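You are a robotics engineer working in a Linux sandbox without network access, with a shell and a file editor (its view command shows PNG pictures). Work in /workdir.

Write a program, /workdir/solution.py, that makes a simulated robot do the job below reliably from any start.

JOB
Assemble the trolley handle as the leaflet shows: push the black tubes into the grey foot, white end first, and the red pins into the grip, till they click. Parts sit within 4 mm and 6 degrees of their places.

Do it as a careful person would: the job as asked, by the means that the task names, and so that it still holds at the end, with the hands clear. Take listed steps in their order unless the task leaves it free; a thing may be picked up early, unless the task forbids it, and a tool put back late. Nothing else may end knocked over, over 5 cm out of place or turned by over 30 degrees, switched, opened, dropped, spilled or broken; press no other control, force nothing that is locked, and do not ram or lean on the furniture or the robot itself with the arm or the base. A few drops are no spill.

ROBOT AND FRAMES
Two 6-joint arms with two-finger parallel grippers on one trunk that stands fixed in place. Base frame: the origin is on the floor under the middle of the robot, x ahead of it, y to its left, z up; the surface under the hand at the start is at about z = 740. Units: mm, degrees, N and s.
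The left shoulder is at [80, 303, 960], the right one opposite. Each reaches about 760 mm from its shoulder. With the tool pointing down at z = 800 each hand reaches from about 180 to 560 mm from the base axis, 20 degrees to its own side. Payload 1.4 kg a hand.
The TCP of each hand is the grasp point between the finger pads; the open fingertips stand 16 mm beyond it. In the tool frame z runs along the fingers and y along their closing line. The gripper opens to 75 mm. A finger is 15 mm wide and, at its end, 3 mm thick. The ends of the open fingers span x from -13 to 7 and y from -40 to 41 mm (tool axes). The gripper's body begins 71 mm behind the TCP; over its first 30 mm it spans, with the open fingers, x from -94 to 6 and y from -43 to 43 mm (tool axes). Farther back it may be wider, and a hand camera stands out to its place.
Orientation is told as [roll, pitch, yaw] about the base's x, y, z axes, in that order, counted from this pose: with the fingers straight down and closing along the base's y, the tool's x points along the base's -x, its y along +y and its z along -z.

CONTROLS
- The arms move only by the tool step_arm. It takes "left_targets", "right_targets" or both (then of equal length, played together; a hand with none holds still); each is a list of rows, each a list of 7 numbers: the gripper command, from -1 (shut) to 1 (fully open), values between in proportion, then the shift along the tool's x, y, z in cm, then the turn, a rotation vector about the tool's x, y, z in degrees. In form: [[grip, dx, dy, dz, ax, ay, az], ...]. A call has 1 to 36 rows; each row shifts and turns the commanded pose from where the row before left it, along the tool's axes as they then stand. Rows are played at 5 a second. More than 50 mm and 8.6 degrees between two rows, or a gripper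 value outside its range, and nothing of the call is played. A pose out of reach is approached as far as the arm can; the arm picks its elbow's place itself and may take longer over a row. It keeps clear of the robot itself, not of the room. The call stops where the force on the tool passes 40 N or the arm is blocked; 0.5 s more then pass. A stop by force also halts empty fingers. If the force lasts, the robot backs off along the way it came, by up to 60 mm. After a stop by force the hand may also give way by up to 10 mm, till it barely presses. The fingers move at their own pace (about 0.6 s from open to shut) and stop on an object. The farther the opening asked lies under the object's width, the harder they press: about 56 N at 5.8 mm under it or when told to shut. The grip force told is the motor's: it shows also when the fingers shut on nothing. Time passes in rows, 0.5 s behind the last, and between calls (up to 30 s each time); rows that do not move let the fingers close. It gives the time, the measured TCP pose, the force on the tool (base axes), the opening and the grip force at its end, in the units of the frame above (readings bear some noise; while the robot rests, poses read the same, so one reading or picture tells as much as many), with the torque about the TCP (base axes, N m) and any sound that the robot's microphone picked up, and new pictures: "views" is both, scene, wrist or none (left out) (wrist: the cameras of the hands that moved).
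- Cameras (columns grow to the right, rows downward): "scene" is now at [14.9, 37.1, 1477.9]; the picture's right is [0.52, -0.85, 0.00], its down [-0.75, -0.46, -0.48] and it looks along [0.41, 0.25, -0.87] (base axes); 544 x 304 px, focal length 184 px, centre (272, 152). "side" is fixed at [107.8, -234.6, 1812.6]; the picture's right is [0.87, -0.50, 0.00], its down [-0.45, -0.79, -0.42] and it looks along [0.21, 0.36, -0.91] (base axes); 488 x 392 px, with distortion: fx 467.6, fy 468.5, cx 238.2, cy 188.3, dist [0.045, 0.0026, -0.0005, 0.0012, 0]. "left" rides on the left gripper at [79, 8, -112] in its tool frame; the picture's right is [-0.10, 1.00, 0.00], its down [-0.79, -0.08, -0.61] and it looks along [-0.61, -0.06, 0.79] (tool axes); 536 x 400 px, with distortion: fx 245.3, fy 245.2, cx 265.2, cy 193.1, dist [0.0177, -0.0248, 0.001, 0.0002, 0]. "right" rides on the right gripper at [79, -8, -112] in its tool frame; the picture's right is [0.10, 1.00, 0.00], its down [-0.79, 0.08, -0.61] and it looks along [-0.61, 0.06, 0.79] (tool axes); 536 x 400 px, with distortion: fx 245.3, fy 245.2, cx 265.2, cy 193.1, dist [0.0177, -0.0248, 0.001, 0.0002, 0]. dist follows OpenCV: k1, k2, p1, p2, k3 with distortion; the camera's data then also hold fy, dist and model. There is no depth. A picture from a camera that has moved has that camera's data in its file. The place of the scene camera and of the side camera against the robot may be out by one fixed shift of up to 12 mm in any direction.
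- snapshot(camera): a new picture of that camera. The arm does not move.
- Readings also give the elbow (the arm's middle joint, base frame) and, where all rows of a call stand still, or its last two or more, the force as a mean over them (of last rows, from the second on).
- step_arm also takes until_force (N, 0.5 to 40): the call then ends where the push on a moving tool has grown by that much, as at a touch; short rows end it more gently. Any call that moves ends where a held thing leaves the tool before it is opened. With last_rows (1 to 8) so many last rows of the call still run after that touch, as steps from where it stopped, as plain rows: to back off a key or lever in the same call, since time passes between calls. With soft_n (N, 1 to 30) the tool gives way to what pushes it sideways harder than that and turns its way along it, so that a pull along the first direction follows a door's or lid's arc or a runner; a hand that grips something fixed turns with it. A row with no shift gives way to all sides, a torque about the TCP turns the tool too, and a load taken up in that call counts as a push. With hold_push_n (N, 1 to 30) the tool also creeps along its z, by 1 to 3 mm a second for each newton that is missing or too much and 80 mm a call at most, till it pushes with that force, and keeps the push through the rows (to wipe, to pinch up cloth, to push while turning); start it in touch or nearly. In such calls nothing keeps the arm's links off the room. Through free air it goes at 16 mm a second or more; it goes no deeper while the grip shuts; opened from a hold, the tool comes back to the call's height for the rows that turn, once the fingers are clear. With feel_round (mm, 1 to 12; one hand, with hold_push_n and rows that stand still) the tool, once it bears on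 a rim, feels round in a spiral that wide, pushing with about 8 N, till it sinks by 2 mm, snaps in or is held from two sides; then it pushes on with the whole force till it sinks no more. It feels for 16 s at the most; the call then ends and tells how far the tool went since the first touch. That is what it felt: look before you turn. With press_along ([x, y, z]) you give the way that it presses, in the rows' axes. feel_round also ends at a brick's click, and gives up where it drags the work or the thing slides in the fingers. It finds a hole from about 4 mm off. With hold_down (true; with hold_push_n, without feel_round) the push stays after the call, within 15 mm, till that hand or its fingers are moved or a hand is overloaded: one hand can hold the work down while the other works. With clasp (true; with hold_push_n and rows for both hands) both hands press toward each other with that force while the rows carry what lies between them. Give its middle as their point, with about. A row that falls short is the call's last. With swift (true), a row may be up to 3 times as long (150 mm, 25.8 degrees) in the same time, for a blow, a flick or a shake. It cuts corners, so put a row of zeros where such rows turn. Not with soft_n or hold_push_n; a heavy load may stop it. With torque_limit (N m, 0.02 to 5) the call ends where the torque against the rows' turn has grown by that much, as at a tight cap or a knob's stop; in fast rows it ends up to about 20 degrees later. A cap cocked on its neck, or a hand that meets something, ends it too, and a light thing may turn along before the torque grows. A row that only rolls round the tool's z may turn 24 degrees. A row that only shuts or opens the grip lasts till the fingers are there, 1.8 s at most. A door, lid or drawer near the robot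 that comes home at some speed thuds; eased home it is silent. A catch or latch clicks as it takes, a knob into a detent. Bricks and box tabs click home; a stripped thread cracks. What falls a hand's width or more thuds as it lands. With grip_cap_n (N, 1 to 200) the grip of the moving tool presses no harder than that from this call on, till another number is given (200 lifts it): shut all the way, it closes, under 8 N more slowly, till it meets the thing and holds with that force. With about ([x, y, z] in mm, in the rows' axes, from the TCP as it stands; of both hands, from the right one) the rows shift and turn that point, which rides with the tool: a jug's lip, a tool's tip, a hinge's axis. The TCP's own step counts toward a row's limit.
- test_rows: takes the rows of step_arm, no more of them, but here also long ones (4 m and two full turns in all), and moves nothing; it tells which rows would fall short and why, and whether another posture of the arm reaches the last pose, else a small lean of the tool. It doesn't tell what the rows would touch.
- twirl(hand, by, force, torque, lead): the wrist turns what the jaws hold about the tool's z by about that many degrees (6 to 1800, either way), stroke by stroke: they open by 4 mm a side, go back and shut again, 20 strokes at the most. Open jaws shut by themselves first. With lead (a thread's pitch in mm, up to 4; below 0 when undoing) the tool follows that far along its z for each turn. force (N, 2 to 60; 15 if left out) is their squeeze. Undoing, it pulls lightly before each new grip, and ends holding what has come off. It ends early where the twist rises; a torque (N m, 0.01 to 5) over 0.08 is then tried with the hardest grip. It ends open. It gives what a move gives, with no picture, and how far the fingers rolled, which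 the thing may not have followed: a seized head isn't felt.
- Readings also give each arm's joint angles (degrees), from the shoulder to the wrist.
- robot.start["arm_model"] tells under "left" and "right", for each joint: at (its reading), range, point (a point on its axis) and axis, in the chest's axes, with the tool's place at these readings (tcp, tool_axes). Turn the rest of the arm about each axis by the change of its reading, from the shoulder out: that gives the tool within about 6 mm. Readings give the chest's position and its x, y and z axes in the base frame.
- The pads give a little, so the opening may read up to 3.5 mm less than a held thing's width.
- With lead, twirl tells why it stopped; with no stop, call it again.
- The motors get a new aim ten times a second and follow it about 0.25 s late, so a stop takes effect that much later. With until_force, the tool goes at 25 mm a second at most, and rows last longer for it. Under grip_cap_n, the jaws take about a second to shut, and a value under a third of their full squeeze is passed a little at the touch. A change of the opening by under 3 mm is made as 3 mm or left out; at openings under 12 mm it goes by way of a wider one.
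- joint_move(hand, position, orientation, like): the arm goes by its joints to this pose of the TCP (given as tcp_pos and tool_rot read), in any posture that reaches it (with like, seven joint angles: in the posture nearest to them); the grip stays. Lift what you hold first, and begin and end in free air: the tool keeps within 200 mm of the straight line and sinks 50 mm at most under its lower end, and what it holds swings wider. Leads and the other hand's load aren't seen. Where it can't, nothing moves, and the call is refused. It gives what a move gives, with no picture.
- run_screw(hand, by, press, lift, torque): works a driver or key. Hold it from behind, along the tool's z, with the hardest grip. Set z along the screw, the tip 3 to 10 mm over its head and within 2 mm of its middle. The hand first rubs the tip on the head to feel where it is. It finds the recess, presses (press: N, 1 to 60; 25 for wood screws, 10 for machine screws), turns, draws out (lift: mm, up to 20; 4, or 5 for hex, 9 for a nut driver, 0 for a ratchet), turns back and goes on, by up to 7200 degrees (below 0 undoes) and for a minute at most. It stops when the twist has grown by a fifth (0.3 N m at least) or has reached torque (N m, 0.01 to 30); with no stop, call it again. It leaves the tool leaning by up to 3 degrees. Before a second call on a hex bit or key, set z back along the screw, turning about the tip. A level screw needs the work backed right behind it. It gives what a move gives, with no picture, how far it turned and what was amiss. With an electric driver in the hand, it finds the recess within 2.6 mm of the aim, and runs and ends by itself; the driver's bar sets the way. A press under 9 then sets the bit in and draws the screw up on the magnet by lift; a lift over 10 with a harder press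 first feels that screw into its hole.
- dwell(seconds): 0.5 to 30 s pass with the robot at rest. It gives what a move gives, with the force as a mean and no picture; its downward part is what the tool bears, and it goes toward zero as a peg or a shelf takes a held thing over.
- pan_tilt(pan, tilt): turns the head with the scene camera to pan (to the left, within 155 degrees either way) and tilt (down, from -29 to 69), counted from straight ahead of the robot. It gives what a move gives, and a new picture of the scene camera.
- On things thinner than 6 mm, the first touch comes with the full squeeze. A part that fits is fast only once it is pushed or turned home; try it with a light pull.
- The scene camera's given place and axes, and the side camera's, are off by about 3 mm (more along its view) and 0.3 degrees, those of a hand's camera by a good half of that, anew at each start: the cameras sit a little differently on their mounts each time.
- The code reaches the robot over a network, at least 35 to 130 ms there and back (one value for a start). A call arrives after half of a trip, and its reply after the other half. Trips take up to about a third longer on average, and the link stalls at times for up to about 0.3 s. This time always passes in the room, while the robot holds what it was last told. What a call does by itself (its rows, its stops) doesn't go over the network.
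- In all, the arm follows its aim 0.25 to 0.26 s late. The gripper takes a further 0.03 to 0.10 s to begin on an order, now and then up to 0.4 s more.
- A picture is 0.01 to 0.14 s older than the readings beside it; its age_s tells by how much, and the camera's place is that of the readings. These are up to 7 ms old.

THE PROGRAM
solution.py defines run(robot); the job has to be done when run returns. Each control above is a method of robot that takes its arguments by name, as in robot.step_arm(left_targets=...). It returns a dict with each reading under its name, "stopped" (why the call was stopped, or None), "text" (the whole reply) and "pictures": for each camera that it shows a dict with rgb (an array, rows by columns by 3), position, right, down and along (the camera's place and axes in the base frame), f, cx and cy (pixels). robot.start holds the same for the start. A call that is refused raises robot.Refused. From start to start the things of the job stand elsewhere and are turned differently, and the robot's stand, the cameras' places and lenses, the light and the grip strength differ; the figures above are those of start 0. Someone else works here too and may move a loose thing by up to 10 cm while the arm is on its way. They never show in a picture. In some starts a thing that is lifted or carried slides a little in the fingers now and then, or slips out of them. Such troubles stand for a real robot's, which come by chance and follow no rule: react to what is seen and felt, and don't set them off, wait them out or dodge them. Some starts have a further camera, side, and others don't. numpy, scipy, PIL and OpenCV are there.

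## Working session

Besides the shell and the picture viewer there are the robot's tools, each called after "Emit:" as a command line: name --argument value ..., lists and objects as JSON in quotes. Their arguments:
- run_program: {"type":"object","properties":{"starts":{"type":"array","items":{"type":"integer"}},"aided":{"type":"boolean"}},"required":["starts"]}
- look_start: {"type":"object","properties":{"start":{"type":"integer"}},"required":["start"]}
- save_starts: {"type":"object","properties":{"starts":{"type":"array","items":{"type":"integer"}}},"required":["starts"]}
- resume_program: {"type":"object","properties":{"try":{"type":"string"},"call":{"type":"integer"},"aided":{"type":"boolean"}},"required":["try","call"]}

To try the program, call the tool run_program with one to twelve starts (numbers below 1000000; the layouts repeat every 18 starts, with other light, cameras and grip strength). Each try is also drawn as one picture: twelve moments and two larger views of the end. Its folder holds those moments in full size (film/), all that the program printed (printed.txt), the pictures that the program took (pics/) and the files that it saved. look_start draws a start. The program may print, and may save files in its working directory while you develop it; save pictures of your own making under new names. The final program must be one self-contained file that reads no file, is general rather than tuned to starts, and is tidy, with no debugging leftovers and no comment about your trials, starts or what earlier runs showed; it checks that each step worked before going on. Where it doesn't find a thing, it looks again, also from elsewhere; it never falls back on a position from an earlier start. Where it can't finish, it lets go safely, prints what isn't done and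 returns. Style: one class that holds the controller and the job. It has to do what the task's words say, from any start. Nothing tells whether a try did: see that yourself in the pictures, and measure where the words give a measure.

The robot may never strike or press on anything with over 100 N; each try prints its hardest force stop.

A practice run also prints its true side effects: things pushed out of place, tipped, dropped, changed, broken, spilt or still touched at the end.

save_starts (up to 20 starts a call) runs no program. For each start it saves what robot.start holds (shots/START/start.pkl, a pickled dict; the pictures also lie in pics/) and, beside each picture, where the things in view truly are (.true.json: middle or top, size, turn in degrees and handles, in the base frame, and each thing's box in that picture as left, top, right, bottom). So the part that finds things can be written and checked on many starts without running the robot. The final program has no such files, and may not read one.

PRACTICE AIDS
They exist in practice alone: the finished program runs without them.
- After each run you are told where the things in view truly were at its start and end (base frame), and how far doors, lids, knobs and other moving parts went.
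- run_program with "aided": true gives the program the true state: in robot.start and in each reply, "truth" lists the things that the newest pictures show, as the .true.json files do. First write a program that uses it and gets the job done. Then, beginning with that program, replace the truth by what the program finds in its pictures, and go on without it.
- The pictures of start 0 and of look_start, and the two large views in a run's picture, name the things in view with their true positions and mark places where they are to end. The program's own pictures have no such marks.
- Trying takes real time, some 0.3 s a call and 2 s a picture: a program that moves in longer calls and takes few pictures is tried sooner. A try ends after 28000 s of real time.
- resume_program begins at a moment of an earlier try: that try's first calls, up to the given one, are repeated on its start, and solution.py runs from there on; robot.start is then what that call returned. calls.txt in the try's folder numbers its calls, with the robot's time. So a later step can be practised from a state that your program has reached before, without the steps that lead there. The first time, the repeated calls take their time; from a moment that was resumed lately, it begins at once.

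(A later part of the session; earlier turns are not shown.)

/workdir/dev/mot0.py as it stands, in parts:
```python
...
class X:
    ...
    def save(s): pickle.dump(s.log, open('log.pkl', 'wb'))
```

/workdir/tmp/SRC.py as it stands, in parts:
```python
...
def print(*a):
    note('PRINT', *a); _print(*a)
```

```bash
cd /workdir && python3 - <<'E'
from PIL import Image, ImageDraw
import glob
fs=sorted(glob.glob('runs/048_start215/film/*.png'))
im0=Image.open(fs[1]); print(im0.size)
W,H=im0.size
out=Image.new('RGB',(4*400,3*300))
for i,f in enumerate(fs):
    im=Image.open(f).convert('RGB').crop((int(W*.66),int(H*.38),W,int(H*.38)+int(W*.34*.75))).resize((400,300),Image.LANCZOS)
    ImageDraw.Draw(im).text((4,4),f.split('/')[-1],fill=(255,0,0)); out.paste(im,(i%4*400,i//4*300))
out.save('tmp/v215.png')
E
ls runs/048_start217/pics | grep png | tail -48 | tr '\n' ' '; cat src/e_see.py
```

```text
(640, 400)
742_left.png 742_right.png 748_left.png 748_right.png 753_left.png 753_right.png 758_left.png 758_right.png 761_left.png 761_right.png 763_left.png 763_right.png 769_left.png 769_right.png 775_left.png 775_right.png 781_left.png 781_right.png 786_left.png 786_right.png 788_left.png 788_right.png 790_left.png 790_right.png 792_left.png 792_right.png 801_right.png 803_right.png 806_right.png 810_right.png 812_right.png 815_right.png 819_right.png 824_right.png 827_right.png 831_right.png 834_right.png 838_right.png 841_right.png 845_right.png 848_right.png 852_right.png 855_right.png 859_right.png 862_right.png 866_right.png 869_right.png 873_right.png 
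    # ---- seeing

    def robot_solids(self, own=None):
        """The robot and tall fixtures as (solids, pose, margin); the arm that carries the camera is not in its view."""
        solids = [(faces_of([BASE_PLATE] + [solid for solid in self.fixtures or [] if own and np.ptp(solid[:, 2]) > 200]), np.eye(4), 10.0)]
        for hand in HANDS:
            arm = self.frames[hand]
            solids.append((faces_of(finger_solids(arm.width) + PALM), self.pose(hand), 1.5 if hand == own else 3.0))
            if hand != own:
                solids.append((faces_of(arm_solids(hand, arm.true_q)), self.pose(hand + ' base') @ inv(arm_base(hand)), 5.0))
        return solids

    def prepare(self, camera_name):
        view = make_view(self.reply['pictures'][camera_name])
        view.hand = camera_name if camera_name in HANDS else None
        view.robot, view.clock = self.robot_solids(view.hand), self.reply['clock']
        back = inv(self.camera(view))
        view.covered = np.zeros(view.rgb.shape[:2], np.uint8)
        for body, T, _ in view.robot:
            paint(view, body.solids, back @ T, view.covered)
        patch = prism(outline_of(cv2.findNonZero(self.table)), 0) if self.table.any() else block((280, 560), (-300, 200), [TABLE])
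        read_colours(view, (paint(view, [patch], back) > 0) & (view.covered == 0))
        self.views[camera_name] = view
        return view

    def camera(self, view):
        return self.pose(view.hand + ' eye') if view.hand else view.pose

    def painted(self, view, names):
        canvas, back = view.covered.copy(), inv(self.camera(view))
        for name in names:
            paint(view, self.frames[name].shape.bulk.solids, back @ self.pose(name), canvas)
        return canvas

    def in_the_way(self, view, but=()):
        back = inv(self.camera(view))
        things = [(self.frames[name].shape.bulk, self.pose(name), 0.7) for name in self.known() if name not in but]
        return [(body, back @ T, margin) for body, T, margin in view.robot + things]

    def align_camera(self, view, names):
        """Lay several things on the picture as one, where each alone could be taken for its neighbour."""
        eye, clouds = view.hand + ' eye', []
        anchor = min(names, key=lambda name: np.linalg.norm(self.pose(name, eye)[:3, 3]))
        T = self.pose(anchor, eye)
        for name in names:
            edges = visible_edges(view, self.frames[name].shape, self.pose(name, eye), self.in_the_way(view, [name]))
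            if edges is not None:
                clouds.append((apply(self.pose(name, anchor), edges.point), edges.normal, edges.border, edges.length))
        if not clouds:
            return
        edges = NS(**dict(zip(('point', 'normal', 'border', 'length'), map(np.concatenate, zip(*clouds)))))
        across = np.einsum('nk,nkj->nj', edges.normal, pixel_rates(view, T, edges.point))
        spread = self.spread(anchor, eye) + 0.01 * np.eye(6)
        if edges.length.sum() > 150 and np.einsum('ni,ij,nj->n', across, spread, across).mean() > 9:
            twist = search_pose(view, self.shapes['foot'], T, edges, 1.5 * spread)
            information = across.T @ (across * edges.length[:, None]) / edges.length.sum() / 3
            self.fuse(self.rates(anchor, eye), information, information @ twist)

    def fit(self, view, name, T=None, doubt=np.zeros(6)):
        eye = view.hand + ' eye'
        spread = 2 * self.spread(name, eye) + np.diag(np.square([0.1, 0.1, 0.1, 0.03, 0.03, 0.03]) + np.square(doubt))
        clutter = grown(self.painted(view, [other for other in self.known() if other != name]), 2)
        T = self.pose(name, eye) if T is None else T
        return fit_pose(view, self.frames[name].shape, T, spread, self.in_the_way(view, [name]), clutter)

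    def measure(self, view, name):
        """Fit one thing to a hand's picture and take the result in. Tells whether it agreed, or None where too little shows."""
        thing, fit = self.frames[name], self.fit(view, name)
        if fit is None or fit.seen < (25 if thing.shape.colour == 'red' else 70):
            return None
        if fit.agreement < 0.6 or self.loose(name) and (fit.agreement < 0.8 or fit.ends < max(0.25, 1 - fit.support)):
            thing.missed = view.clock
            return False
        floor = np.diag(np.square([0.2, 0.2, 0.2, 0.1, 0.2, 0.1]))
        soften = np.linalg.inv(4 * np.eye(6) + fit.information @ floor)
        self.fuse(self.rates(name, view.hand + ' eye'), soften @ fit.information, soften @ fit.pull)
        thing.seen = view.clock
        if thing.parent is None:
            self.check_facing(view, name, fit)
        return True

    def check_facing(self, view, name, fit):
        """Weigh whether a nearly symmetric part lies as thought or turned end for end."""
        thing = self.frames[name]
        T = self.pose(name, view.hand + ' eye') if view.hand else inv(view.pose) @ self.pose(name)
        if kind_of(name) == 'outer':
            for end in (1, -1):
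                pixels = project(view, apply(T, block([0], end * np.arange(96, 128.0), [8.5])))
                shown = lookup((view.covered == 0).astype(np.float32), pixels) > 0.9
                white = (shown & (lookup(view.light, pixels) > 0.12) & (lookup(view.warmth, pixels) > 0.5)).any()
                thing.facing += end * (1.5 if white else -0.8 * shown.all()) * (2 if view.hand else 1)
        elif not self.loose(name):
            thing.facing = 2 * self.pose(name)[:3, 1] @ self.site[:3, 1]
        elif kind_of(name) in ('foot', 'bezel') and fit and fit.length > 350 and thing.facing < 6:
            rival = self.fit(view, name, T @ turn('z', 180), [1, 2, 0, 0, 0, 0.5])
            thing.facing += (fit.support - rival.support) * fit.length / 30 if rival else 0
        if thing.facing < -1:
            self.lay(name, self.pose(name) @ turn('z', 180), 6, 2)
            thing.facing = -thing.facing
        thing.facing = min(thing.facing, 6)

    def study(self, hand, first=()):
        """Take in all that the newest picture of a hand shows."""
        view = self.prepare(hand)
        eye = hand + ' eye'
        near = sorted((np.linalg.norm(self.pose(name, eye)[:3, 3]), name) for name in self.known())
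        near = [name for distance, name in near if distance < 520 and name not in first]
        groups = {}
        for name in list(first) + near:
            if kind_of(name) != 'pin':
                groups.setdefault(None if self.loose(name) else self.root(name), []).append(name)
        for names in groups.values():
            if len(names) > 1:
                self.align_camera(view, names)
        for name in sorted(list(first) + near, key=lambda name: kind_of(name) == 'pin'):
            if self.frames[name].dropped and self.doubtful([name]) and self.refind(view, name):
                continue
            if self.measure(view, name) is False and self.frames[name].parent is None:
                self.refind(view, name)
        return view

    def usable(self, view, names):
        """The pixels in which the named things are to be sought: on the table, and not explained by anything else."""
        back = inv(self.camera(view))
        off_table = paint(view, [prism(outline_of(cv2.findNonZero(self.table)), 0)], back) == 0
        others = [name for name in self.known() if self.root(name) not in names and self.frames[name].seen >= self.frames[name].missed]
        return grown(off_table | self.painted(view, others), 4 if view.hand else 1) == 0

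    def refind(self, view, name):
        """Seek a thing anywhere in a hand's picture; keep its old pose unless the new one is borne out."""
        thing = self.frames[name]
        before = thing.T, self.P.copy(), thing.facing
        found = [T for score, T in find_shape(view, self.camera(view), thing.shape, self.usable(view, [name]))[:2] if score >= 0.5]
        for T, propped in product(found, (True, False) if thing.dropped else (False,)):
            if thing.T is not None and len(thing.shape.boxes) == 1 and T[:3, 1] @ thing.T[:3, 1] < 0:
                T = T @ turn('z', 180)
            self.lay(name, T, 4, 10 if thing.shape.colour == 'red' else 2)
            thing.facing = 0.0
            if (not propped or self.prop(name)) and self.measure(view, name):
                return True
            thing.T, self.P, thing.facing = before[0], before[1].copy(), before[2]
        return False

    def note_mat(self, view):
        """Add what a picture shows of the mat to the known extent of the table."""
        bare = (view.mat > 0.8) & (np.abs(view.warmth) < 0.3) & (view.covered == 0)
        bare = top_view(view, self.camera(view), cv2.erode(bare.astype(np.uint8), np.ones((3, 3))), 0) > 0.9
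        if view.hand:
            bare &= np.linalg.norm(GRID - self.camera(view)[:2, 3], axis=2) < 350
        bare = cv2.morphologyEx(bare.astype(np.uint8), cv2.MORPH_OPEN, np.ones((7, 7)))
        _, labels, stats, _ = cv2.connectedComponentsWithStats(grown(self.mat | bare, 10))
        self.mat = (self.mat | bare) & (labels == 1 + stats[1:, cv2.CC_STAT_AREA].argmax())
        self.table = cv2.fillConvexPoly(np.zeros_like(self.mat), cv2.convexHull(cv2.findNonZero(self.mat)), 1)
        self.note_walls()

    def read_scene(self, names):
        """Set the named things where the head's picture shows them."""
        view = self.prepare('scene')
        self.note_mat(view)
        usable, found = self.usable(view, names), []
        for kind in {kind_of(name) for name in names}:
            least = 0.2 if kind == 'pin' else 0.52
            found += [(score, kind, T) for score, T in find_shape(view, view.pose, self.shapes[kind], usable) if score > least]
        taken, names = np.zeros_like(self.table), list(names)
        for _, kind, T in sorted(found, key=lambda item: -item[0]):
            area = footprint(self.shapes[kind], T, np.zeros_like(taken))
            name = next((name for name in names if kind_of(name) == kind), None)
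            if name and (area & taken).sum() < 0.2 * area.sum():
                names.remove(name)
                taken |= area
                self.lay(name, T, 6, 12 if kind == 'pin' else 2)
                self.frames[name].facing, self.frames[name].seen, self.frames[name].missed = 0.0, -1.0, -1.0
                self.check_facing(view, name, None)
        if self.fixtures is None:
            self.note_fixtures(view)

    def note_fixtures(self, view):
        """Whatever else stands on the table, as upright prisms round what it hides of the mat."""
        self.surveyed = top_view(view, view.pose, grown(view.covered, 3) == 0, 0) > 0.9
        strange = top_view(view, view.pose, (view.mat < 0.3) & (grown(self.painted(view, self.known()), 3) == 0), 0) > 0.9
        strange = cv2.morphologyEx(strange & cv2.erode(self.table, np.ones((5, 5))), cv2.MORPH_OPEN, np.ones((13, 13)))
        self.fixtures = [prism(outline_of(blob), 270 if cv2.contourArea(blob) * CELL ** 2 > 25000 else 70)
                         for blob in cv2.findContours(strange, cv2.RETR_EXTERNAL, cv2.CHAIN_APPROX_SIMPLE)[0]]

    def note_walls(self):
        """The bench stands in a corner: walls rise behind its far and left edges, and furniture adjoins its right one."""
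        middle, size, yaw = cv2.minAreaRect(outline_of(cv2.findNonZero(self.table)).astype(np.float32))
        yaw += 90 * (size[0] > size[1])
        bench = flat(*middle, TABLE, yaw + 180 * (turn('z', yaw)[:2, 0] @ middle < 0))
        depth, width = min(size) / 2, max(size) / 2
        self.walls = [apply(bench, block(*box)) for box in (((depth, depth + 200), (-1500, 1500), (0, 800)),
                                                            ((-1500, 1500), (width, width + 200), (0, 800)),
                                                            ((-depth, depth), (-width - 200, -width), (0, 100)))]
```

View /workdir/tmp/v215.png

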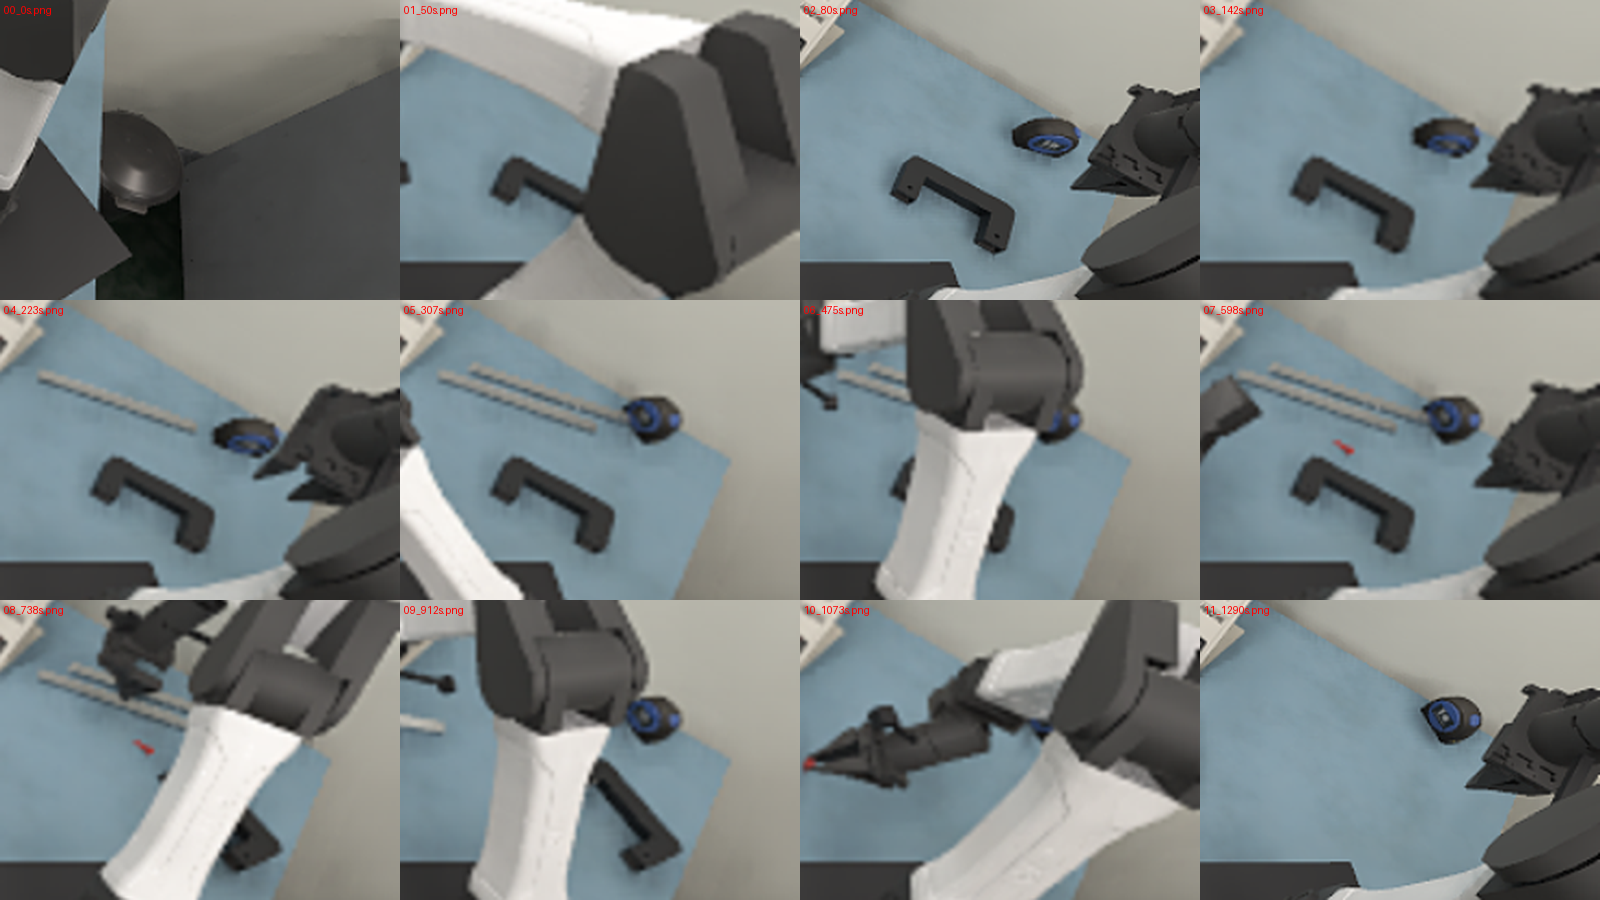

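```bash
cd /workdir && awk '$2>215 && $2<300' runs/048_start215/calls.txt | awk '{printf "%s:%s:%s ", $1,$2,substr($4,1,4)}'; echo; ls runs/048_start215/pics | grep png | head -50 | tr '\n' ' '; cat runs/048_start215/pics/$(ls runs/048_start215/pics | grep scene.json | head -1) | head -c 700; python3 - <<'E'
from PIL import Image, ImageDraw
fs=['792_left','792_right','801_right','803_right','806_right','810_right','812_right','815_right','873_right']
out=Image.new('RGB',(3*536,3*400))
for i,f in enumerate(fs):
    im=Image.open(f'/workdir/runs/048_start217/pics/{f}.png').convert('RGB'); ImageDraw.Draw(im).text((4,4),f,fill=(255,0,0)); out.paste(im,(i%3*536,i//3*400))
out.save('/workdir/tmp/v217.png')
E
```

```text
167:216.1:step 168:216.9:step 169:217.3:test 170:222.7:step 171:222.9:test 172:227.9:step 173:228.7:step 174:230.6:step 175:231.6:step 176:232.4:step 177:234.7:step 178:235.9:step 179:237.8:step 180:238.6:step 181:239.3:test 182:242.3:step 183:243.0:step 184:245.7:step 185:247.3:step 186:248.5:step 187:249.7:step 188:252.0:step 189:252.8:step 190:253.7:test 191:258.1:step 192:259.1:step 193:259.2:test 194:259.4:test 195:259.5:test 196:259.6:test 197:259.7:test 198:259.8:test 199:259.9:test 200:260.0:test 201:260.2:test 202:260.3:test 203:260.4:test 204:260.6:test 205:260.7:test 206:264.9:step 207:265.7:step 208:267.9:step 209:268.6:step 210:270.5:step 211:271.5:step 212:272.7:step 213:274.7:step 214:275.5:step 215:275.9:test 216:281.1:step 217:281.9:step 218:284.1:step 219:285.1:step 220:286.7:step 221:287.9:step 222:289.1:step 223:291.5:step 224:292.3:step 225:292.8:test 
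000_left.png 000_right.png 000_scene.png 000_side.png 006_scene.png 011_left.png 015_left.png 019_left.png 027_right.png 031_right.png 034_right.png 039_right.png 042_right.png 047_right.png 051_scene.png 054_left.png 058_left.png 064_right.png 067_right.png 071_right.png 074_right.png 080_left.png 084_left.png 090_right.png 093_right.png 097_right.png 100_right.png 106_left.png 109_left.png 116_right.png 119_right.png 122_right.png 126_right.png 176_right.png 178_right.png 183_right.png 187_right.png 195_right.png 201_left.png 204_left.png 209_left.png 212_left.png 219_left.png 238_right.png 240_right.png 246_right.png 249_right.png 257_right.png 260_right.png 262_right.png {"position": [16.4, -31.3, 1476.5], "right": [-0.449, -0.8935, 0.0], "down": [-0.7899, 0.3969, -0.4675], "along": [0.4177, -0.2099, -0.884], "f": 214.5, "cx": 272.0, "cy": 152.0, "age_s": 0.109}
```

View /workdir/tmp/v217.png

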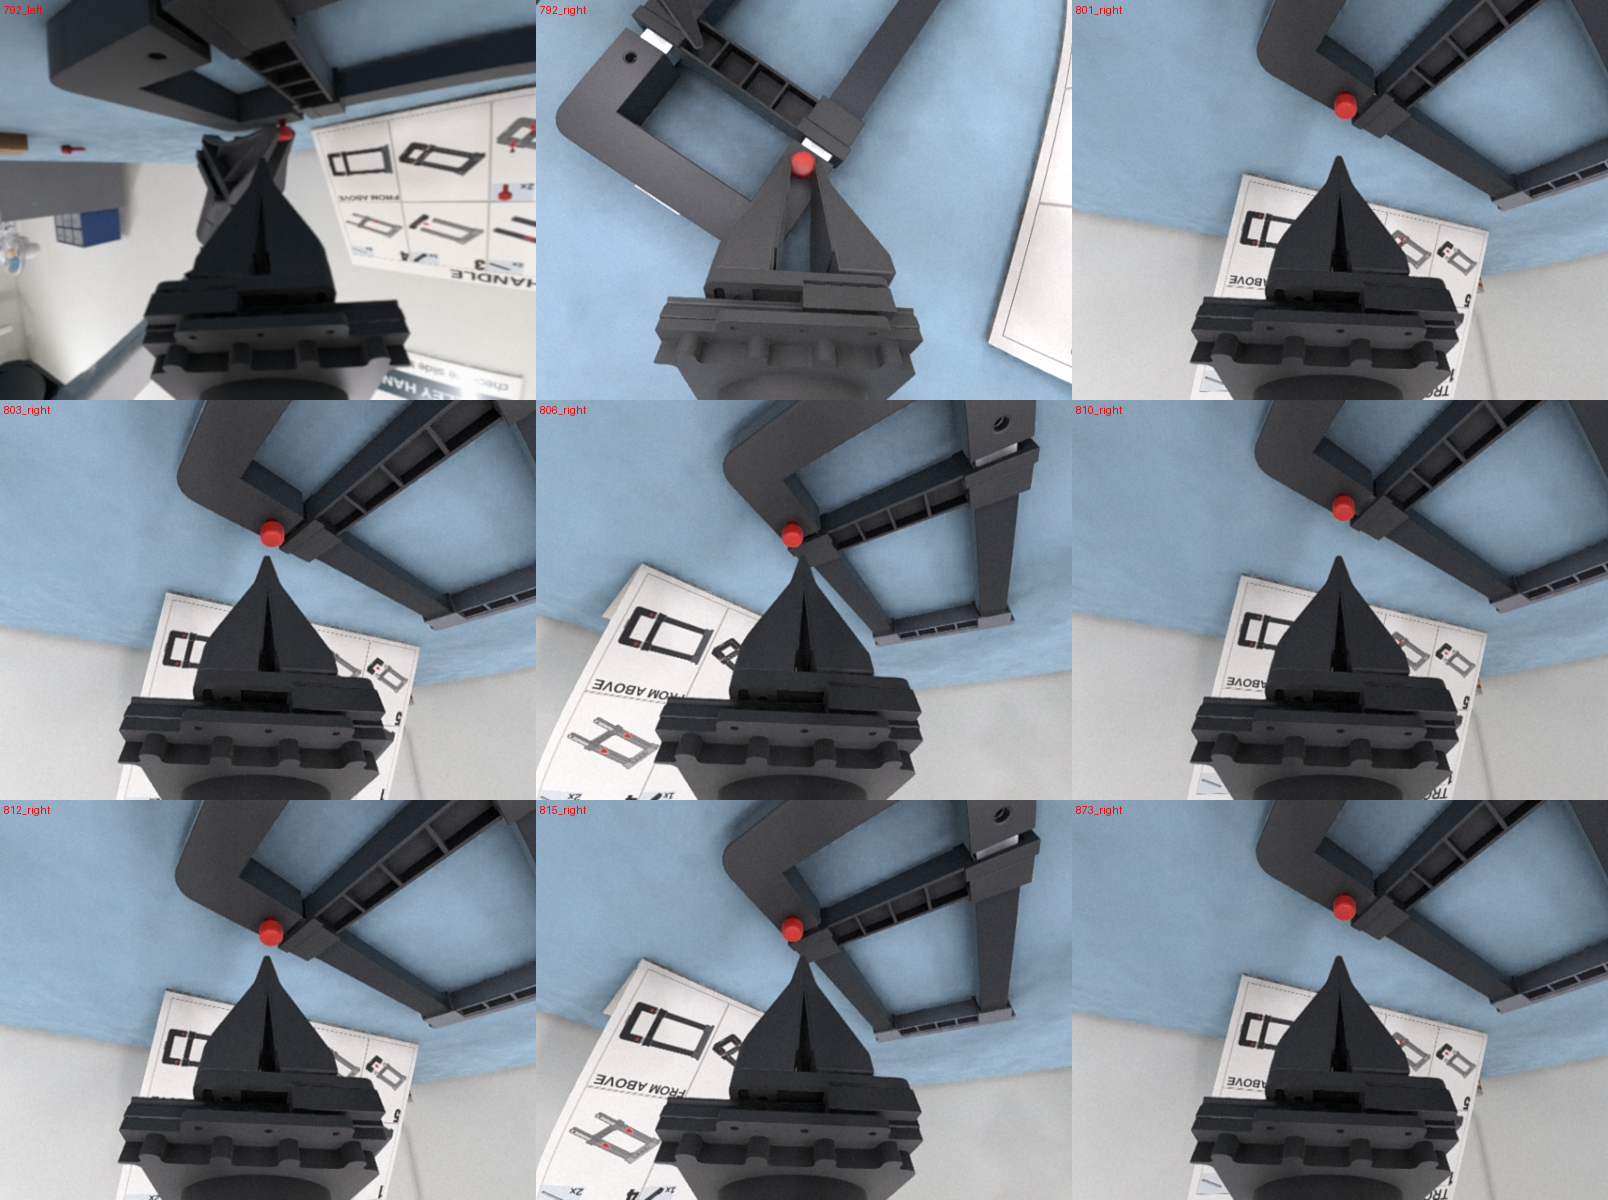

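```bash
cd /workdir && cat mk.sh; cat dev/harness.py; cat src/c_vision.py
```

```text
#!/bin/sh
cd /workdir && cat src/*.py dev/harness.py ${1:-tmp/main.py} > solution.py && python3 -c "
ns={}; exec(compile(open('solution.py').read(),'solution.py','exec'),ns); ns['run']; print('ok')"


# ================= practice harness (not part of the final program)
import pickle, time, traceback, os, sys
np.set_printoptions(precision=1, suppress=True, linewidth=220)
KIND = {'handle foot': 'foot', 'guide bezel': 'bezel', 'hand grip': 'grip', 'outer tube': 'outer', 'inner tube': 'inner', 'lock pin': 'pin', 'pin block': 'block'}
class Spy:
    Refused = Exception
    def __init__(s, robot, n=0):
        s.robot, s.n, s.start, s.log = robot, n, robot.start, []
        s.Refused = getattr(robot, 'Refused', Exception)
        s.keep('start', {}, robot.start)
    def keep(s, name, kw, r):
        s.log.append((s.n, name, kw, {**r, 'pictures': {k: {a: b for a, b in p.items() if a != 'rgb'} for k, p in r.get('pictures', {}).items()}}))
    def __getattr__(s, name):
        def call(**kw):
            r = getattr(s.robot, name)(**kw); s.n += 1; s.keep(name, kw, r); return r
        return call
LOG = []
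def note(*a):
    LOG.append(' '.join(str(x) for x in a))
def state_of(a):
    st = {k: v for k, v in vars(a).items() if k not in ('robot', 'views', 'shapes', 'frames', 'reply', 'finger_skin', 'arm_skin')}
    st['frames'] = {k: {x: y for x, y in vars(f).items() if x != 'shape'} for k, f in a.frames.items()}
    return st
def restore(a, st):
    st = pickle.loads(pickle.dumps(st))
    for k, f in st.pop('frames').items(): vars(a.frames[k]).update(f)
    vars(a).update(st)
def checkpoint(a, tag):
    pickle.dump((a.robot.n, state_of(a)), open(f'ck_{tag}.pkl', 'wb')); note('CK', tag, 'call', a.robot.n, 't', a.reply['clock'])
def truth_of(a, name):
    T = a.pose(name); c = [t for t in a.reply.get('truth', []) if KIND.get(t['name']) == kind_of(name)]
    return min(c, key=lambda t: np.linalg.norm(np.array(t['centre']) - T[:3, 3])) if c else None
def tell(a, *names):
    out = ''
    for n in names:
        t = truth_of(a, n); T = a.pose(n)
        out += f" | {n} est {T[:3, 3]} y{yaw_of(T):.1f}" + (f" true {t['centre']} y{t['yaw']} t{t.get('tilt')} z{t['foot_top_z']}" if t else '')
    return out
def traced(cls, names):
    for n in names:
        def wrapit(f, n):
            def g(self, *args, **kw):
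                note(f'[{self.robot.n} {self.reply["clock"]:.0f}s]', n, *[x for x in args if isinstance(x, (str, int, float))])
                return f(self, *args, **kw)
            return g
        if hasattr(cls, n): setattr(cls, n, wrapit(getattr(cls, n), n))
def drive(robot, body, ck=None):
    n, st = pickle.load(open(ck, 'rb')) if ck else (0, None)
    spy = Spy(robot, n); t0 = time.process_time()
    if ck:
        first = dict(robot.start, pictures={})
        a = Assembler(NS(start=first)); a.robot = spy; restore(a, st); a.take(first)
    else:
        a = Assembler(spy)
    try:
        body(a)
    except Exception:
        tb = traceback.extract_tb(sys.exc_info()[2]); print('EXC', repr(sys.exc_info()[1]), ' > '.join(f'{f.name}:{f.lineno}' for f in tb if f.name != 'g'))
    note('cpu', round(time.process_time() - t0))
    checkpoint(a, 'end')
    pickle.dump(spy.log, open('log.pkl', 'wb')); open('notes.txt', 'w').write('\n'.join(LOG) + '\n')
def status(a, name, x, tag=''):
    r = a.reply; rel = to_twist(inv(a.seat(name, x)) @ a.pose(name)); extra = [l for l in r['text'].split('\n') if 'click' in l or 'sound' in l or 'heard' in l]
    note(tag, f'[{a.robot.n}]', 'off', a.offset(name, x), 'rot', rel[3:], 'FR', r['right_ft_force'], 'FL', r['left_ft_force'], 'w', r['left_gripper_width'], r['right_gripper_width'], *extra)
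def truth_rel(a, name, x):
    f, t = truth_of(a, 'foot'), truth_of(a, name)
    if f and t:
        d = apply(inv(flat(*f['centre'], f['yaw'])), t['centre']); s = a.spread(name, 'foot')
        note('     true', d, 'yaw', t['yaw'], f['yaw'], 'z', t['foot_top_z'], f['foot_top_z'], 'est', a.pose(name, 'foot')[:3, 3], 'sd', np.sqrt(np.diag(s)).round(2).tolist())
_print = print
def print(*a):
    note('PRINT', *a); _print(*a)


# ---------------------------------------------------------------- pictures

GAMMA = 2.2
CELL = 2.5
GRID = np.stack(np.meshgrid(np.arange(40, 900, CELL), np.arange(-760, 760, CELL), indexing='ij'), -1)


def cell_of(points):
    cells = np.round((np.asarray(points)[..., :2] - GRID[0, 0]) / CELL).astype(int)
    return np.clip(cells[..., 0], 0, GRID.shape[0] - 1), np.clip(cells[..., 1], 0, GRID.shape[1] - 1)


def outline_of(cells):
    """The convex outline, in mm, of grid cells as OpenCV lists them."""
    return GRID[tuple(cv2.approxPolyDP(cv2.convexHull(cells), 0.8, True)[:, 0, ::-1].T)]


def ramp(value, start, end):
    return np.clip((value - start) / (end - start), 0, 1).astype(np.float32)


def make_view(picture):
    pose = shift(*picture['position'])
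    u, _, v = np.linalg.svd(np.c_[picture['right'], picture['down'], picture['along']])
    pose[:3, :3] = u @ v
    rgb = picture['rgb'].astype(np.float32)
    return NS(rgb=rgb, pose=pose, size=np.array(rgb.shape[1::-1]), maps={}, dist=np.asarray(picture.get('dist', np.zeros(5)), float),
              focal=np.array([picture['f'], picture.get('fy', picture['f'])]), centre=np.array([picture['cx'], picture['cy']]) - 0.5)


def read_colours(view, bare):
    """Sort the pixels by colour, against the mat's as it shows where the table is expected to be bare."""
    soft = cv2.GaussianBlur(view.rgb, (0, 0), 0.6)
    logs = np.log(soft + 8)
    blue, red, light = logs[..., 2] - logs[..., 0], logs[..., 0] - logs[..., 1], logs.mean(2)
    lit = light > np.log(45)
    sample = bare & lit if (bare & lit).sum() > 500 else lit
    sample = sample & (blue >= np.percentile(blue[sample], 40))
    blue, light = blue - np.median(blue[sample]), light - np.median(light[sample])
    grey = (blue < -0.15) & (light > -1.2)
    depth = np.clip(-np.median(blue[grey]), 0.25, 0.6) if grey.sum() > 500 else 0.35
    red = red - (np.median(red[grey]) if grey.sum() > 500 else 0)
    plain = ((np.abs(blue) < 0.2 * depth) & (np.abs(light) < 0.45)).astype(np.float32)
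    near = cv2.blur(np.dstack([light * plain, plain]), (41, 41))
    view.light = light - near[..., 0] / (near[..., 1] + 0.05)
    view.warmth = -blue / depth
    view.mat = ramp(np.maximum(1.6 * view.warmth, 0) + 1.25 * np.abs(view.light), 0.9, 0.45)
    view.red = ramp(red, 0.08, 0.4) * ramp(view.warmth * depth - red, depth + 0.15, depth)
    view.shades = np.dstack([view.rgb.mean(2), 0.7 * (soft[..., 2] - soft[..., 0]), view.rgb[..., 0] - view.rgb[..., 1]]).astype(np.float32)


def project(view, points):
    """Pixels of points given in the camera's frame."""
    z = np.maximum(points[..., 2], 1.0)
    x, y = points[..., 0] / z, points[..., 1] / z
    r2 = np.minimum(x * x + y * y, 2.6)
    k1, k2, p1, p2, k3 = view.dist
    radial = 1 + r2 * (k1 + r2 * (k2 + r2 * k3))
    bent = np.stack([x * radial + 2 * p1 * x * y + p2 * (r2 + 2 * x * x), y * radial + p1 * (r2 + 2 * y * y) + 2 * p2 * x * y], -1)
    return bent * view.focal + view.centre


def paint(view, solids, T, canvas=None):
    """Fill the outlines of convex solids whose frame stands at T in the camera's."""
    if canvas is None:
        canvas = np.zeros(view.rgb.shape[:2], np.uint8)
    for solid in solids:
        p = apply(T, solid)
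        ahead, behind = p[p[:, 2] > 8], p[p[:, 2] <= 8]
        if len(ahead) and len(behind):
            a, b = np.repeat(ahead, len(behind), 0), np.tile(behind, (len(ahead), 1))
            ahead = np.vstack([ahead, a + (b - a) * ((a[:, 2] - 8) / (a[:, 2] - b[:, 2]))[:, None]])
        if len(ahead):
            cv2.fillConvexPoly(canvas, cv2.convexHull(np.clip(project(view, ahead) * 8, -1e5, 1e5).astype(np.int32)), 1, shift=3)
    return canvas


def grown(mask, radius):
    return cv2.dilate(mask.astype(np.uint8), cv2.getStructuringElement(cv2.MORPH_ELLIPSE, (2 * radius + 1, 2 * radius + 1)))


def lookup(image, pixels):
    out = cv2.remap(image, pixels.reshape(len(pixels), -1, 2).astype(np.float32), None, cv2.INTER_LINEAR, borderValue=0)
    return out.reshape(pixels.shape[:-1] + image.shape[2:])


def pixel_rates(view, T, points):
    """How the points' pixels move with a twist of their frame."""
    p = apply(T, points)
    by_shift = np.stack([(project(view, p + 0.2 * way) - project(view, p)) / 0.2 for way in T[:3, :3].T], 2)
    return np.concatenate([by_shift, np.radians(np.cross(points[:, None], by_shift))], 2)


def visible_edges(view, shape, T, others=()):
    """The edge points that the camera sees of a shape at T; others lists (solids, pose, margin) of what may hide them."""
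    eye = inv(T)[:3, 3]
    sight = eye - shape.point
    distance = np.linalg.norm(sight, axis=1)
    facing = np.einsum('nk,njk->nj', sight / distance[:, None], shape.faces)
    rim = (facing[:, 0] * facing[:, 1] < 0) & ~shape.hollow
    p = apply(T, shape.point)
    pixel = project(view, p)
    ok = np.where(shape.smooth, rim, facing.max(1) > np.where(shape.drawn, 0.25, 0.02))
    ok &= (p[:, 2] > 25) & (pixel > 5).all(1) & (pixel < view.size - 6).all(1)
    if shape.colour == 'silver':
        ok &= (shape.point[:, 2] > shape.rest - 0.1) | (np.abs(shape.point[:, 1]) > shape.boxes[0][3] - 0.1)
    i = np.flatnonzero(ok)
    for body, pose, margin in others:
        if len(i):
            back = inv(pose)
            i = i[~ray_hits(body, back[:3, 3], apply(back, p[i]), 1 - 1 / distance[i], margin)]
    if len(i):
        i = i[~ray_hits(shape.body, eye, shape.point[i], 1 - 0.6 / distance[i], -0.1)]
    tangent = (project(view, apply(T, shape.point[i] + 0.2 * shape.along[i])) - pixel[i]) / 0.2
    span = np.linalg.norm(tangent, axis=1)
    i, tangent, span = i[span > 0.05], tangent[span > 0.05], span[span > 0.05]
    if len(i) < 6:
        return None
    tangent /= span[:, None]
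    normal = np.c_[-tangent[:, 1], tangent[:, 0]]
    across = (np.c_[normal / view.focal, np.zeros(len(i))] * p[i, 2:]) @ T[:3, :3]
    solid = [ray_hits(shape.outline, eye, shape.point[i] + s * 1.2 * across, 9.0) for s in (1, -1)]
    normal[solid[0] & ~solid[1]] *= -1
    return NS(index=i, point=shape.point[i], pixel=pixel[i], normal=normal, tangent=tangent, border=solid[0] != solid[1],
              length=span * shape.length[i], grazing=(facing[i].max(1) < 0.25) & ~shape.smooth[i])


def ground_of(view, shape):
    """How much each pixel looks like the ground that this shape stands out from."""
    return 1 - view.red if shape.colour == 'red' else view.mat


def edge_map(view, shape, blur):
    """Per pixel the slope of the ground and the doubled direction of any edge, both about 1 on a clean edge."""
    key = (shape.colour == 'red', blur)
    if key not in view.maps:
        ground = ground_of(view, shape)
        dx, dy = (cv2.Sobel(view.shades[..., :2], cv2.CV_32F, a, b) / 8 for a, b in ((1, 0), (0, 1)))
        power = (dx * dx + dy * dy).sum(2) + 20
        layers = [cv2.Sobel(ground, cv2.CV_32F, a, b) / 8 for a, b in ((1, 0), (0, 1))]
        layers += [(dx * dx - dy * dy).sum(2) / power / 3, (2 * dx * dy).sum(2) / power / 3]
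        view.maps[key] = cv2.GaussianBlur(np.dstack(layers), (0, 0), blur) * np.float32(2.5 * np.hypot(blur, 1))
    return view.maps[key]


def search_pose(view, shape, T, edges, spread):
    """The twist, within a covariance, that lays these edges best on the picture's: sampling from coarse to fine."""
    rng = np.random.default_rng(0)
    weight = edges.length * np.where(edges.border, 1, 0.4)
    k = rng.choice(len(weight), 240, p=weight / weight.sum())
    point, normal = edges.point[k], edges.normal[k]
    wanted = np.c_[normal * edges.border[k, None], 0.5 * (normal[:, 0] ** 2 - normal[:, 1] ** 2), normal.prod(1)].astype(np.float32)
    rates = pixel_rates(view, T, point)
    across = np.einsum('nk,nkj->nj', normal, rates)
    width = np.sqrt(np.einsum('ni,ij,nj->n', across, spread, across).mean())
    whiten = np.linalg.inv(np.linalg.cholesky(spread))
    best, cloud, count = np.zeros((1, 6)), spread, 2500 if width > 4 else 500
    for blur in [b for b in (6.0, 4.0, 2.5) if b < width / 1.5][:3] + [1.5, 1.0, 1.0]:
        twists = np.vstack([best, best[rng.integers(len(best), size=count)] + rng.multivariate_normal(np.zeros(6), cloud, count)])
        moved = point + twists[:, None, :3] + np.cross(np.radians(twists[:, None, 3:]), point)
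        pixels = project(view, apply(T, moved).astype(np.float32))
        score = np.einsum('mnk,nk->m', lookup(edge_map(view, shape, blur), pixels), wanted) / len(k)
        score = score - 0.004 * ((twists @ whiten.T) ** 2).sum(1)
        order = np.argsort(-score)
        best, count = twists[order[:6]], 500
        cloud = 0.5 * np.cov(twists[order[:25]].T) + 0.001 * spread
    return best[0]


def match_edges(view, shape, edges, reach, crowded):
    """For each edge point the offset to the picture's nearest edge along its normal, and a weight."""
    steps = np.arange(-reach - 2.5, reach + 2.6, 0.5)
    line = edges.pixel[:, None] + steps[None, :, None] * edges.normal[:, None]
    shades = sum(lookup(view.shades, line + t * edges.tangent[:, None]) for t in (-1.2, 0, 1.2)) / 3
    slope = (shades[:, 7:-3] - shades[:, 3:-7]) / 2
    linear = (np.maximum(shades[..., 0], 1) / 128) ** GAMMA * 64 / GAMMA
    strength, sharp = np.hypot(slope[..., 0], slope[..., 1]), np.hypot(linear[:, 7:-3] - linear[:, 3:-7], 0.5 * slope[..., 1])
    if shape.colour == 'red':
        strength = sharp = np.maximum(-slope[..., 2], 0) * edges.border[:, None]
    steps = steps[5:-5]
    peak = np.zeros(sharp.shape, bool)
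    peak[:, 1:-1] = (sharp[:, 1:-1] >= sharp[:, :-2]) & (sharp[:, 1:-1] > sharp[:, 2:])
    trust = peak * (strength > 2) * strength ** 2 / (strength ** 2 + 25)
    rows, k = np.arange(len(trust)), np.clip((trust * np.exp(-(steps / reach) ** 2)).argmax(1), 1, len(steps) - 2)
    a, b, c = (sharp[rows, k + j] for j in (-1, 0, 1))
    offset = np.clip(steps[k] + 0.25 * (a - c) / np.minimum(a - 2 * b + c, -1e-6), -reach, reach)
    gaps = edges.pixel[:, None] - edges.pixel[None]
    aside, ahead = (np.abs(np.einsum('ijk,ik->ij', gaps, way)) for way in (edges.normal, edges.tangent))
    twin = ((aside > 0.3) & (aside < 2.2) & (ahead < edges.length / 2 + 0.5) & (np.abs(edges.normal @ edges.normal.T) > 0.9)).any(1)
    weight = trust[rows, k] * edges.length * np.where(twin, 0.3 * edges.border, 1) * np.where(crowded, 0.5, 1)
    return offset, weight


def fit_pose(view, shape, T, spread, others, clutter):
    """Fit a shape to the picture, from the best pose that a search finds and from where it is thought to be."""
    edges = visible_edges(view, shape, T, others)
    if edges is None:
        return None
    starts = [(np.zeros(6), 0.05)]
    across = np.einsum('nk,nkj->nj', edges.normal, pixel_rates(view, T, edges.point))
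    if np.einsum('ni,ij,nj->n', across, spread, across).max() > 1:
        starts.append((search_pose(view, shape, T, edges, spread), 0))
    fits = [(refine_pose(view, shape, T, twist, np.linalg.inv(spread), others, clutter), handicap) for twist, handicap in starts]
    return max(fits, key=lambda pair: pair[0].support + pair[0].agreement - pair[1] if pair[0] else -1)[0]


def refine_pose(view, shape, T, twist, prior, others, clutter):
    """Refine a twist on the picture's edges. Gives what they tell of it, and how well the outline and a tube's ends agree."""
    for reach in (3.0, 2.0, 1.5):
        now = T @ from_twist(twist)
        edges = visible_edges(view, shape, now, others)
        if edges is None:
            return None
        outside = edges.pixel + 3 * edges.normal
        crowded = lookup(clutter, outside) > 0
        offset, weight = match_edges(view, shape, edges, reach, crowded)
        across = np.einsum('nk,nkj->nj', edges.normal, pixel_rates(view, now, edges.point))
        step = np.zeros(6)
        for _ in range(3):
            w = weight / (1 + ((offset - across @ step) / (0.3 * reach)) ** 2) ** 2
            information = across.T @ (across * w[:, None])
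            pull = across.T @ (w * offset) + information @ twist
            step = np.linalg.solve(information + prior, pull) - twist
        twist = twist + step
    clear = edges.border & (~crowded | (shape.colour == 'red'))
    ground = ground_of(view, shape)
    contrast = lookup(ground, outside) - lookup(ground, edges.pixel - 2 * edges.normal)
    met = (weight > 0) & (np.abs(offset - across @ step) < 1)
    shown = met | (contrast > 0.5)
    seen = (edges.length * np.where(edges.grazing & ~shown, 0.3, 1))[clear].sum()
    lengthwise = np.abs(shape.along[edges.index, 1]) > 0.5
    ends = [edges.length * (kind & (s * edges.point[:, 1] > max(shape.boxes[0][3] - 19, 90))) for s in (1, -1)
            for kind in (lengthwise & clear, ~lengthwise & (clear | ~edges.border & (weight > 0)))]
    sharp = met & (weight > 0.25 * edges.length) | edges.border & (contrast > 0.5)
    return NS(information=information, pull=pull, seen=seen, length=edges.length.sum(),
              ends=min([end @ sharp / end.sum() for end in ends if end.sum() > 12], default=1),
              agreement=edges.length[clear & shown].sum() / max(seen, 1e-6),
              support=(edges.length * met).sum() / edges.length.sum())


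def top_view(view, camera, image, height):
    """A picture as it falls on the level plane at some height over the table."""
    points = apply(inv(camera), np.dstack([GRID, np.full(GRID.shape[:2], TABLE + height)]))
    return lookup(image.astype(np.float32), np.where(points[..., 2:] > 20, project(view, points), -9))


def footprint(shape, T, canvas, origin=GRID[0, 0], value=1):
    for box in shape.boxes:
        corners = (apply(T, block(box[:2], box[2:], [0]))[:, :2] - origin) / CELL
        cv2.fillConvexPoly(canvas, cv2.convexHull(np.round(corners[:, ::-1] * 16).astype(np.int32)), value, shift=4)
    return canvas


def stencil(shape, yaw, ring):
    """Weights of the cells inside a footprint and of those in a band round it."""
    half = int((np.abs(shape.boxes).max() * 1.15 + ring) / CELL) + 2
    cells = np.stack(np.meshgrid(*[np.arange(-half, half + 1) * CELL] * 2, indexing='ij'), -1) @ turn('z', yaw)[:2, :2]
    gap = np.min([np.maximum(np.maximum(b[0] - cells[..., 0], cells[..., 0] - b[1]), np.maximum(b[2] - cells[..., 1], cells[..., 1] - b[3]))
                  for b in shape.boxes], 0)
    inside, band = ramp(gap, 0.5, -2.0), ramp(gap, 0, 2.5) * ramp(gap, ring + 1, ring - 1)
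    return inside / inside.sum(), band / band.sum()


def find_shape(view, camera, shape, usable):
    """Where on the table a shape's outline fits the picture best: a list of (score, pose)."""
    wood = ramp(view.warmth, 1.4, 1.9) * (1 - view.red)
    neutral = (1 - view.mat) * (1 - view.red) * (1 - wood)
    solid = {'dark': neutral * np.maximum(ramp(view.light, 0.1, -0.15), 0.3), 'silver': neutral * ramp(view.light, -0.3, 0),
             'red': view.red, 'wood': wood}[shape.colour]
    heights = {'silver': [2 * shape.rest], 'red': [shape.rest]}.get(shape.colour, [0, 2 * shape.rest])
    known = np.min([top_view(view, camera, usable, h) for h in heights], 0)
    filled = np.min([top_view(view, camera, solid, h) for h in heights], 0) * known
    if shape.colour == 'silver':
        covered = (top_view(view, camera, 1 - view.mat, heights[0]) * known > 0.5).astype(np.uint8)
        filled *= 1 - cv2.morphologyEx(covered, cv2.MORPH_OPEN, cv2.getStructuringElement(cv2.MORPH_ELLIPSE, (33, 33)))
    rows, columns = np.nonzero(cv2.blur(filled, (3, 3)) > 0.3)
    if not len(rows):
        return []
    window = np.s_[max(rows.min() - 20, 0):rows.max() + 20, max(columns.min() - 20, 0):columns.max() + 20]
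    around = filled
    if shape.colour == 'red':
        around = np.maximum(filled, cv2.blur(top_view(view, camera, 1 - view.mat, 0), (25, 25)) * known - 0.25)
    evidence, bare = (filled + 0.3 * (1 - known))[window], (around + 0.15 * (1 - known))[window]
    ring = 4 if shape.colour == 'red' else 8

    def scores(yaw):
        inside, band = stencil(shape, yaw, ring)
        return (cv2.filter2D(evidence, -1, inside, borderType=cv2.BORDER_CONSTANT)
                - cv2.filter2D(bare, -1, band, borderType=cv2.BORDER_CONSTANT))

    mirrored = len(shape.boxes) == 1
    yaws = np.arange(-90, 90, 2.5) if mirrored else np.arange(-180, 180, 15.0 if shape.colour == 'red' else 4.0)
    best, best_yaw = np.full(evidence.shape, -9, np.float32), np.zeros(evidence.shape)
    for yaw in yaws:
        score = scores(yaw)
        best_yaw[score > best] = yaw
        best = np.maximum(best, score)
    found = []
    for _ in range(5):
        cell = np.unravel_index(best.argmax(), best.shape)
        T = flat(*GRID[window][cell], TABLE + shape.rest, best_yaw[cell])
        found.append((float(best[cell]), T))
        best[grown(footprint(shape, T, np.zeros(best.shape, np.uint8), GRID[window][0, 0]), 6) > 0] = -9
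    return found
```

```bash
cd /workdir && python3 - <<'E'
from PIL import Image, ImageDraw
fs=['006_scene','051_scene','238_right','240_right','246_right','249_right','257_right','260_right','262_right']
import os,re
print([f for f in sorted(os.listdir('runs/048_start215/pics')) if f.endswith('png') and 150<int(f[:3])<300])
out=Image.new('RGB',(3*544,3*400))
for i,f in enumerate(fs):
    im=Image.open(f'/workdir/runs/048_start215/pics/{f}.png').convert('RGB'); ImageDraw.Draw(im).text((4,4),f,fill=(255,0,0)); out.paste(im,(i%3*544,i//3*400))
out.save('/workdir/tmp/v215.png')
E
```

```text
['176_right.png', '178_right.png', '183_right.png', '187_right.png', '195_right.png', '201_left.png', '204_left.png', '209_left.png', '212_left.png', '219_left.png', '238_right.png', '240_right.png', '246_right.png', '249_right.png', '257_right.png', '260_right.png', '262_right.png', '267_right.png', '270_right.png', '273_left.png', '276_left.png', '281_left.png', '281_right.png', '284_left.png', '284_right.png', '289_left.png', '289_right.png', '298_right.png']
```

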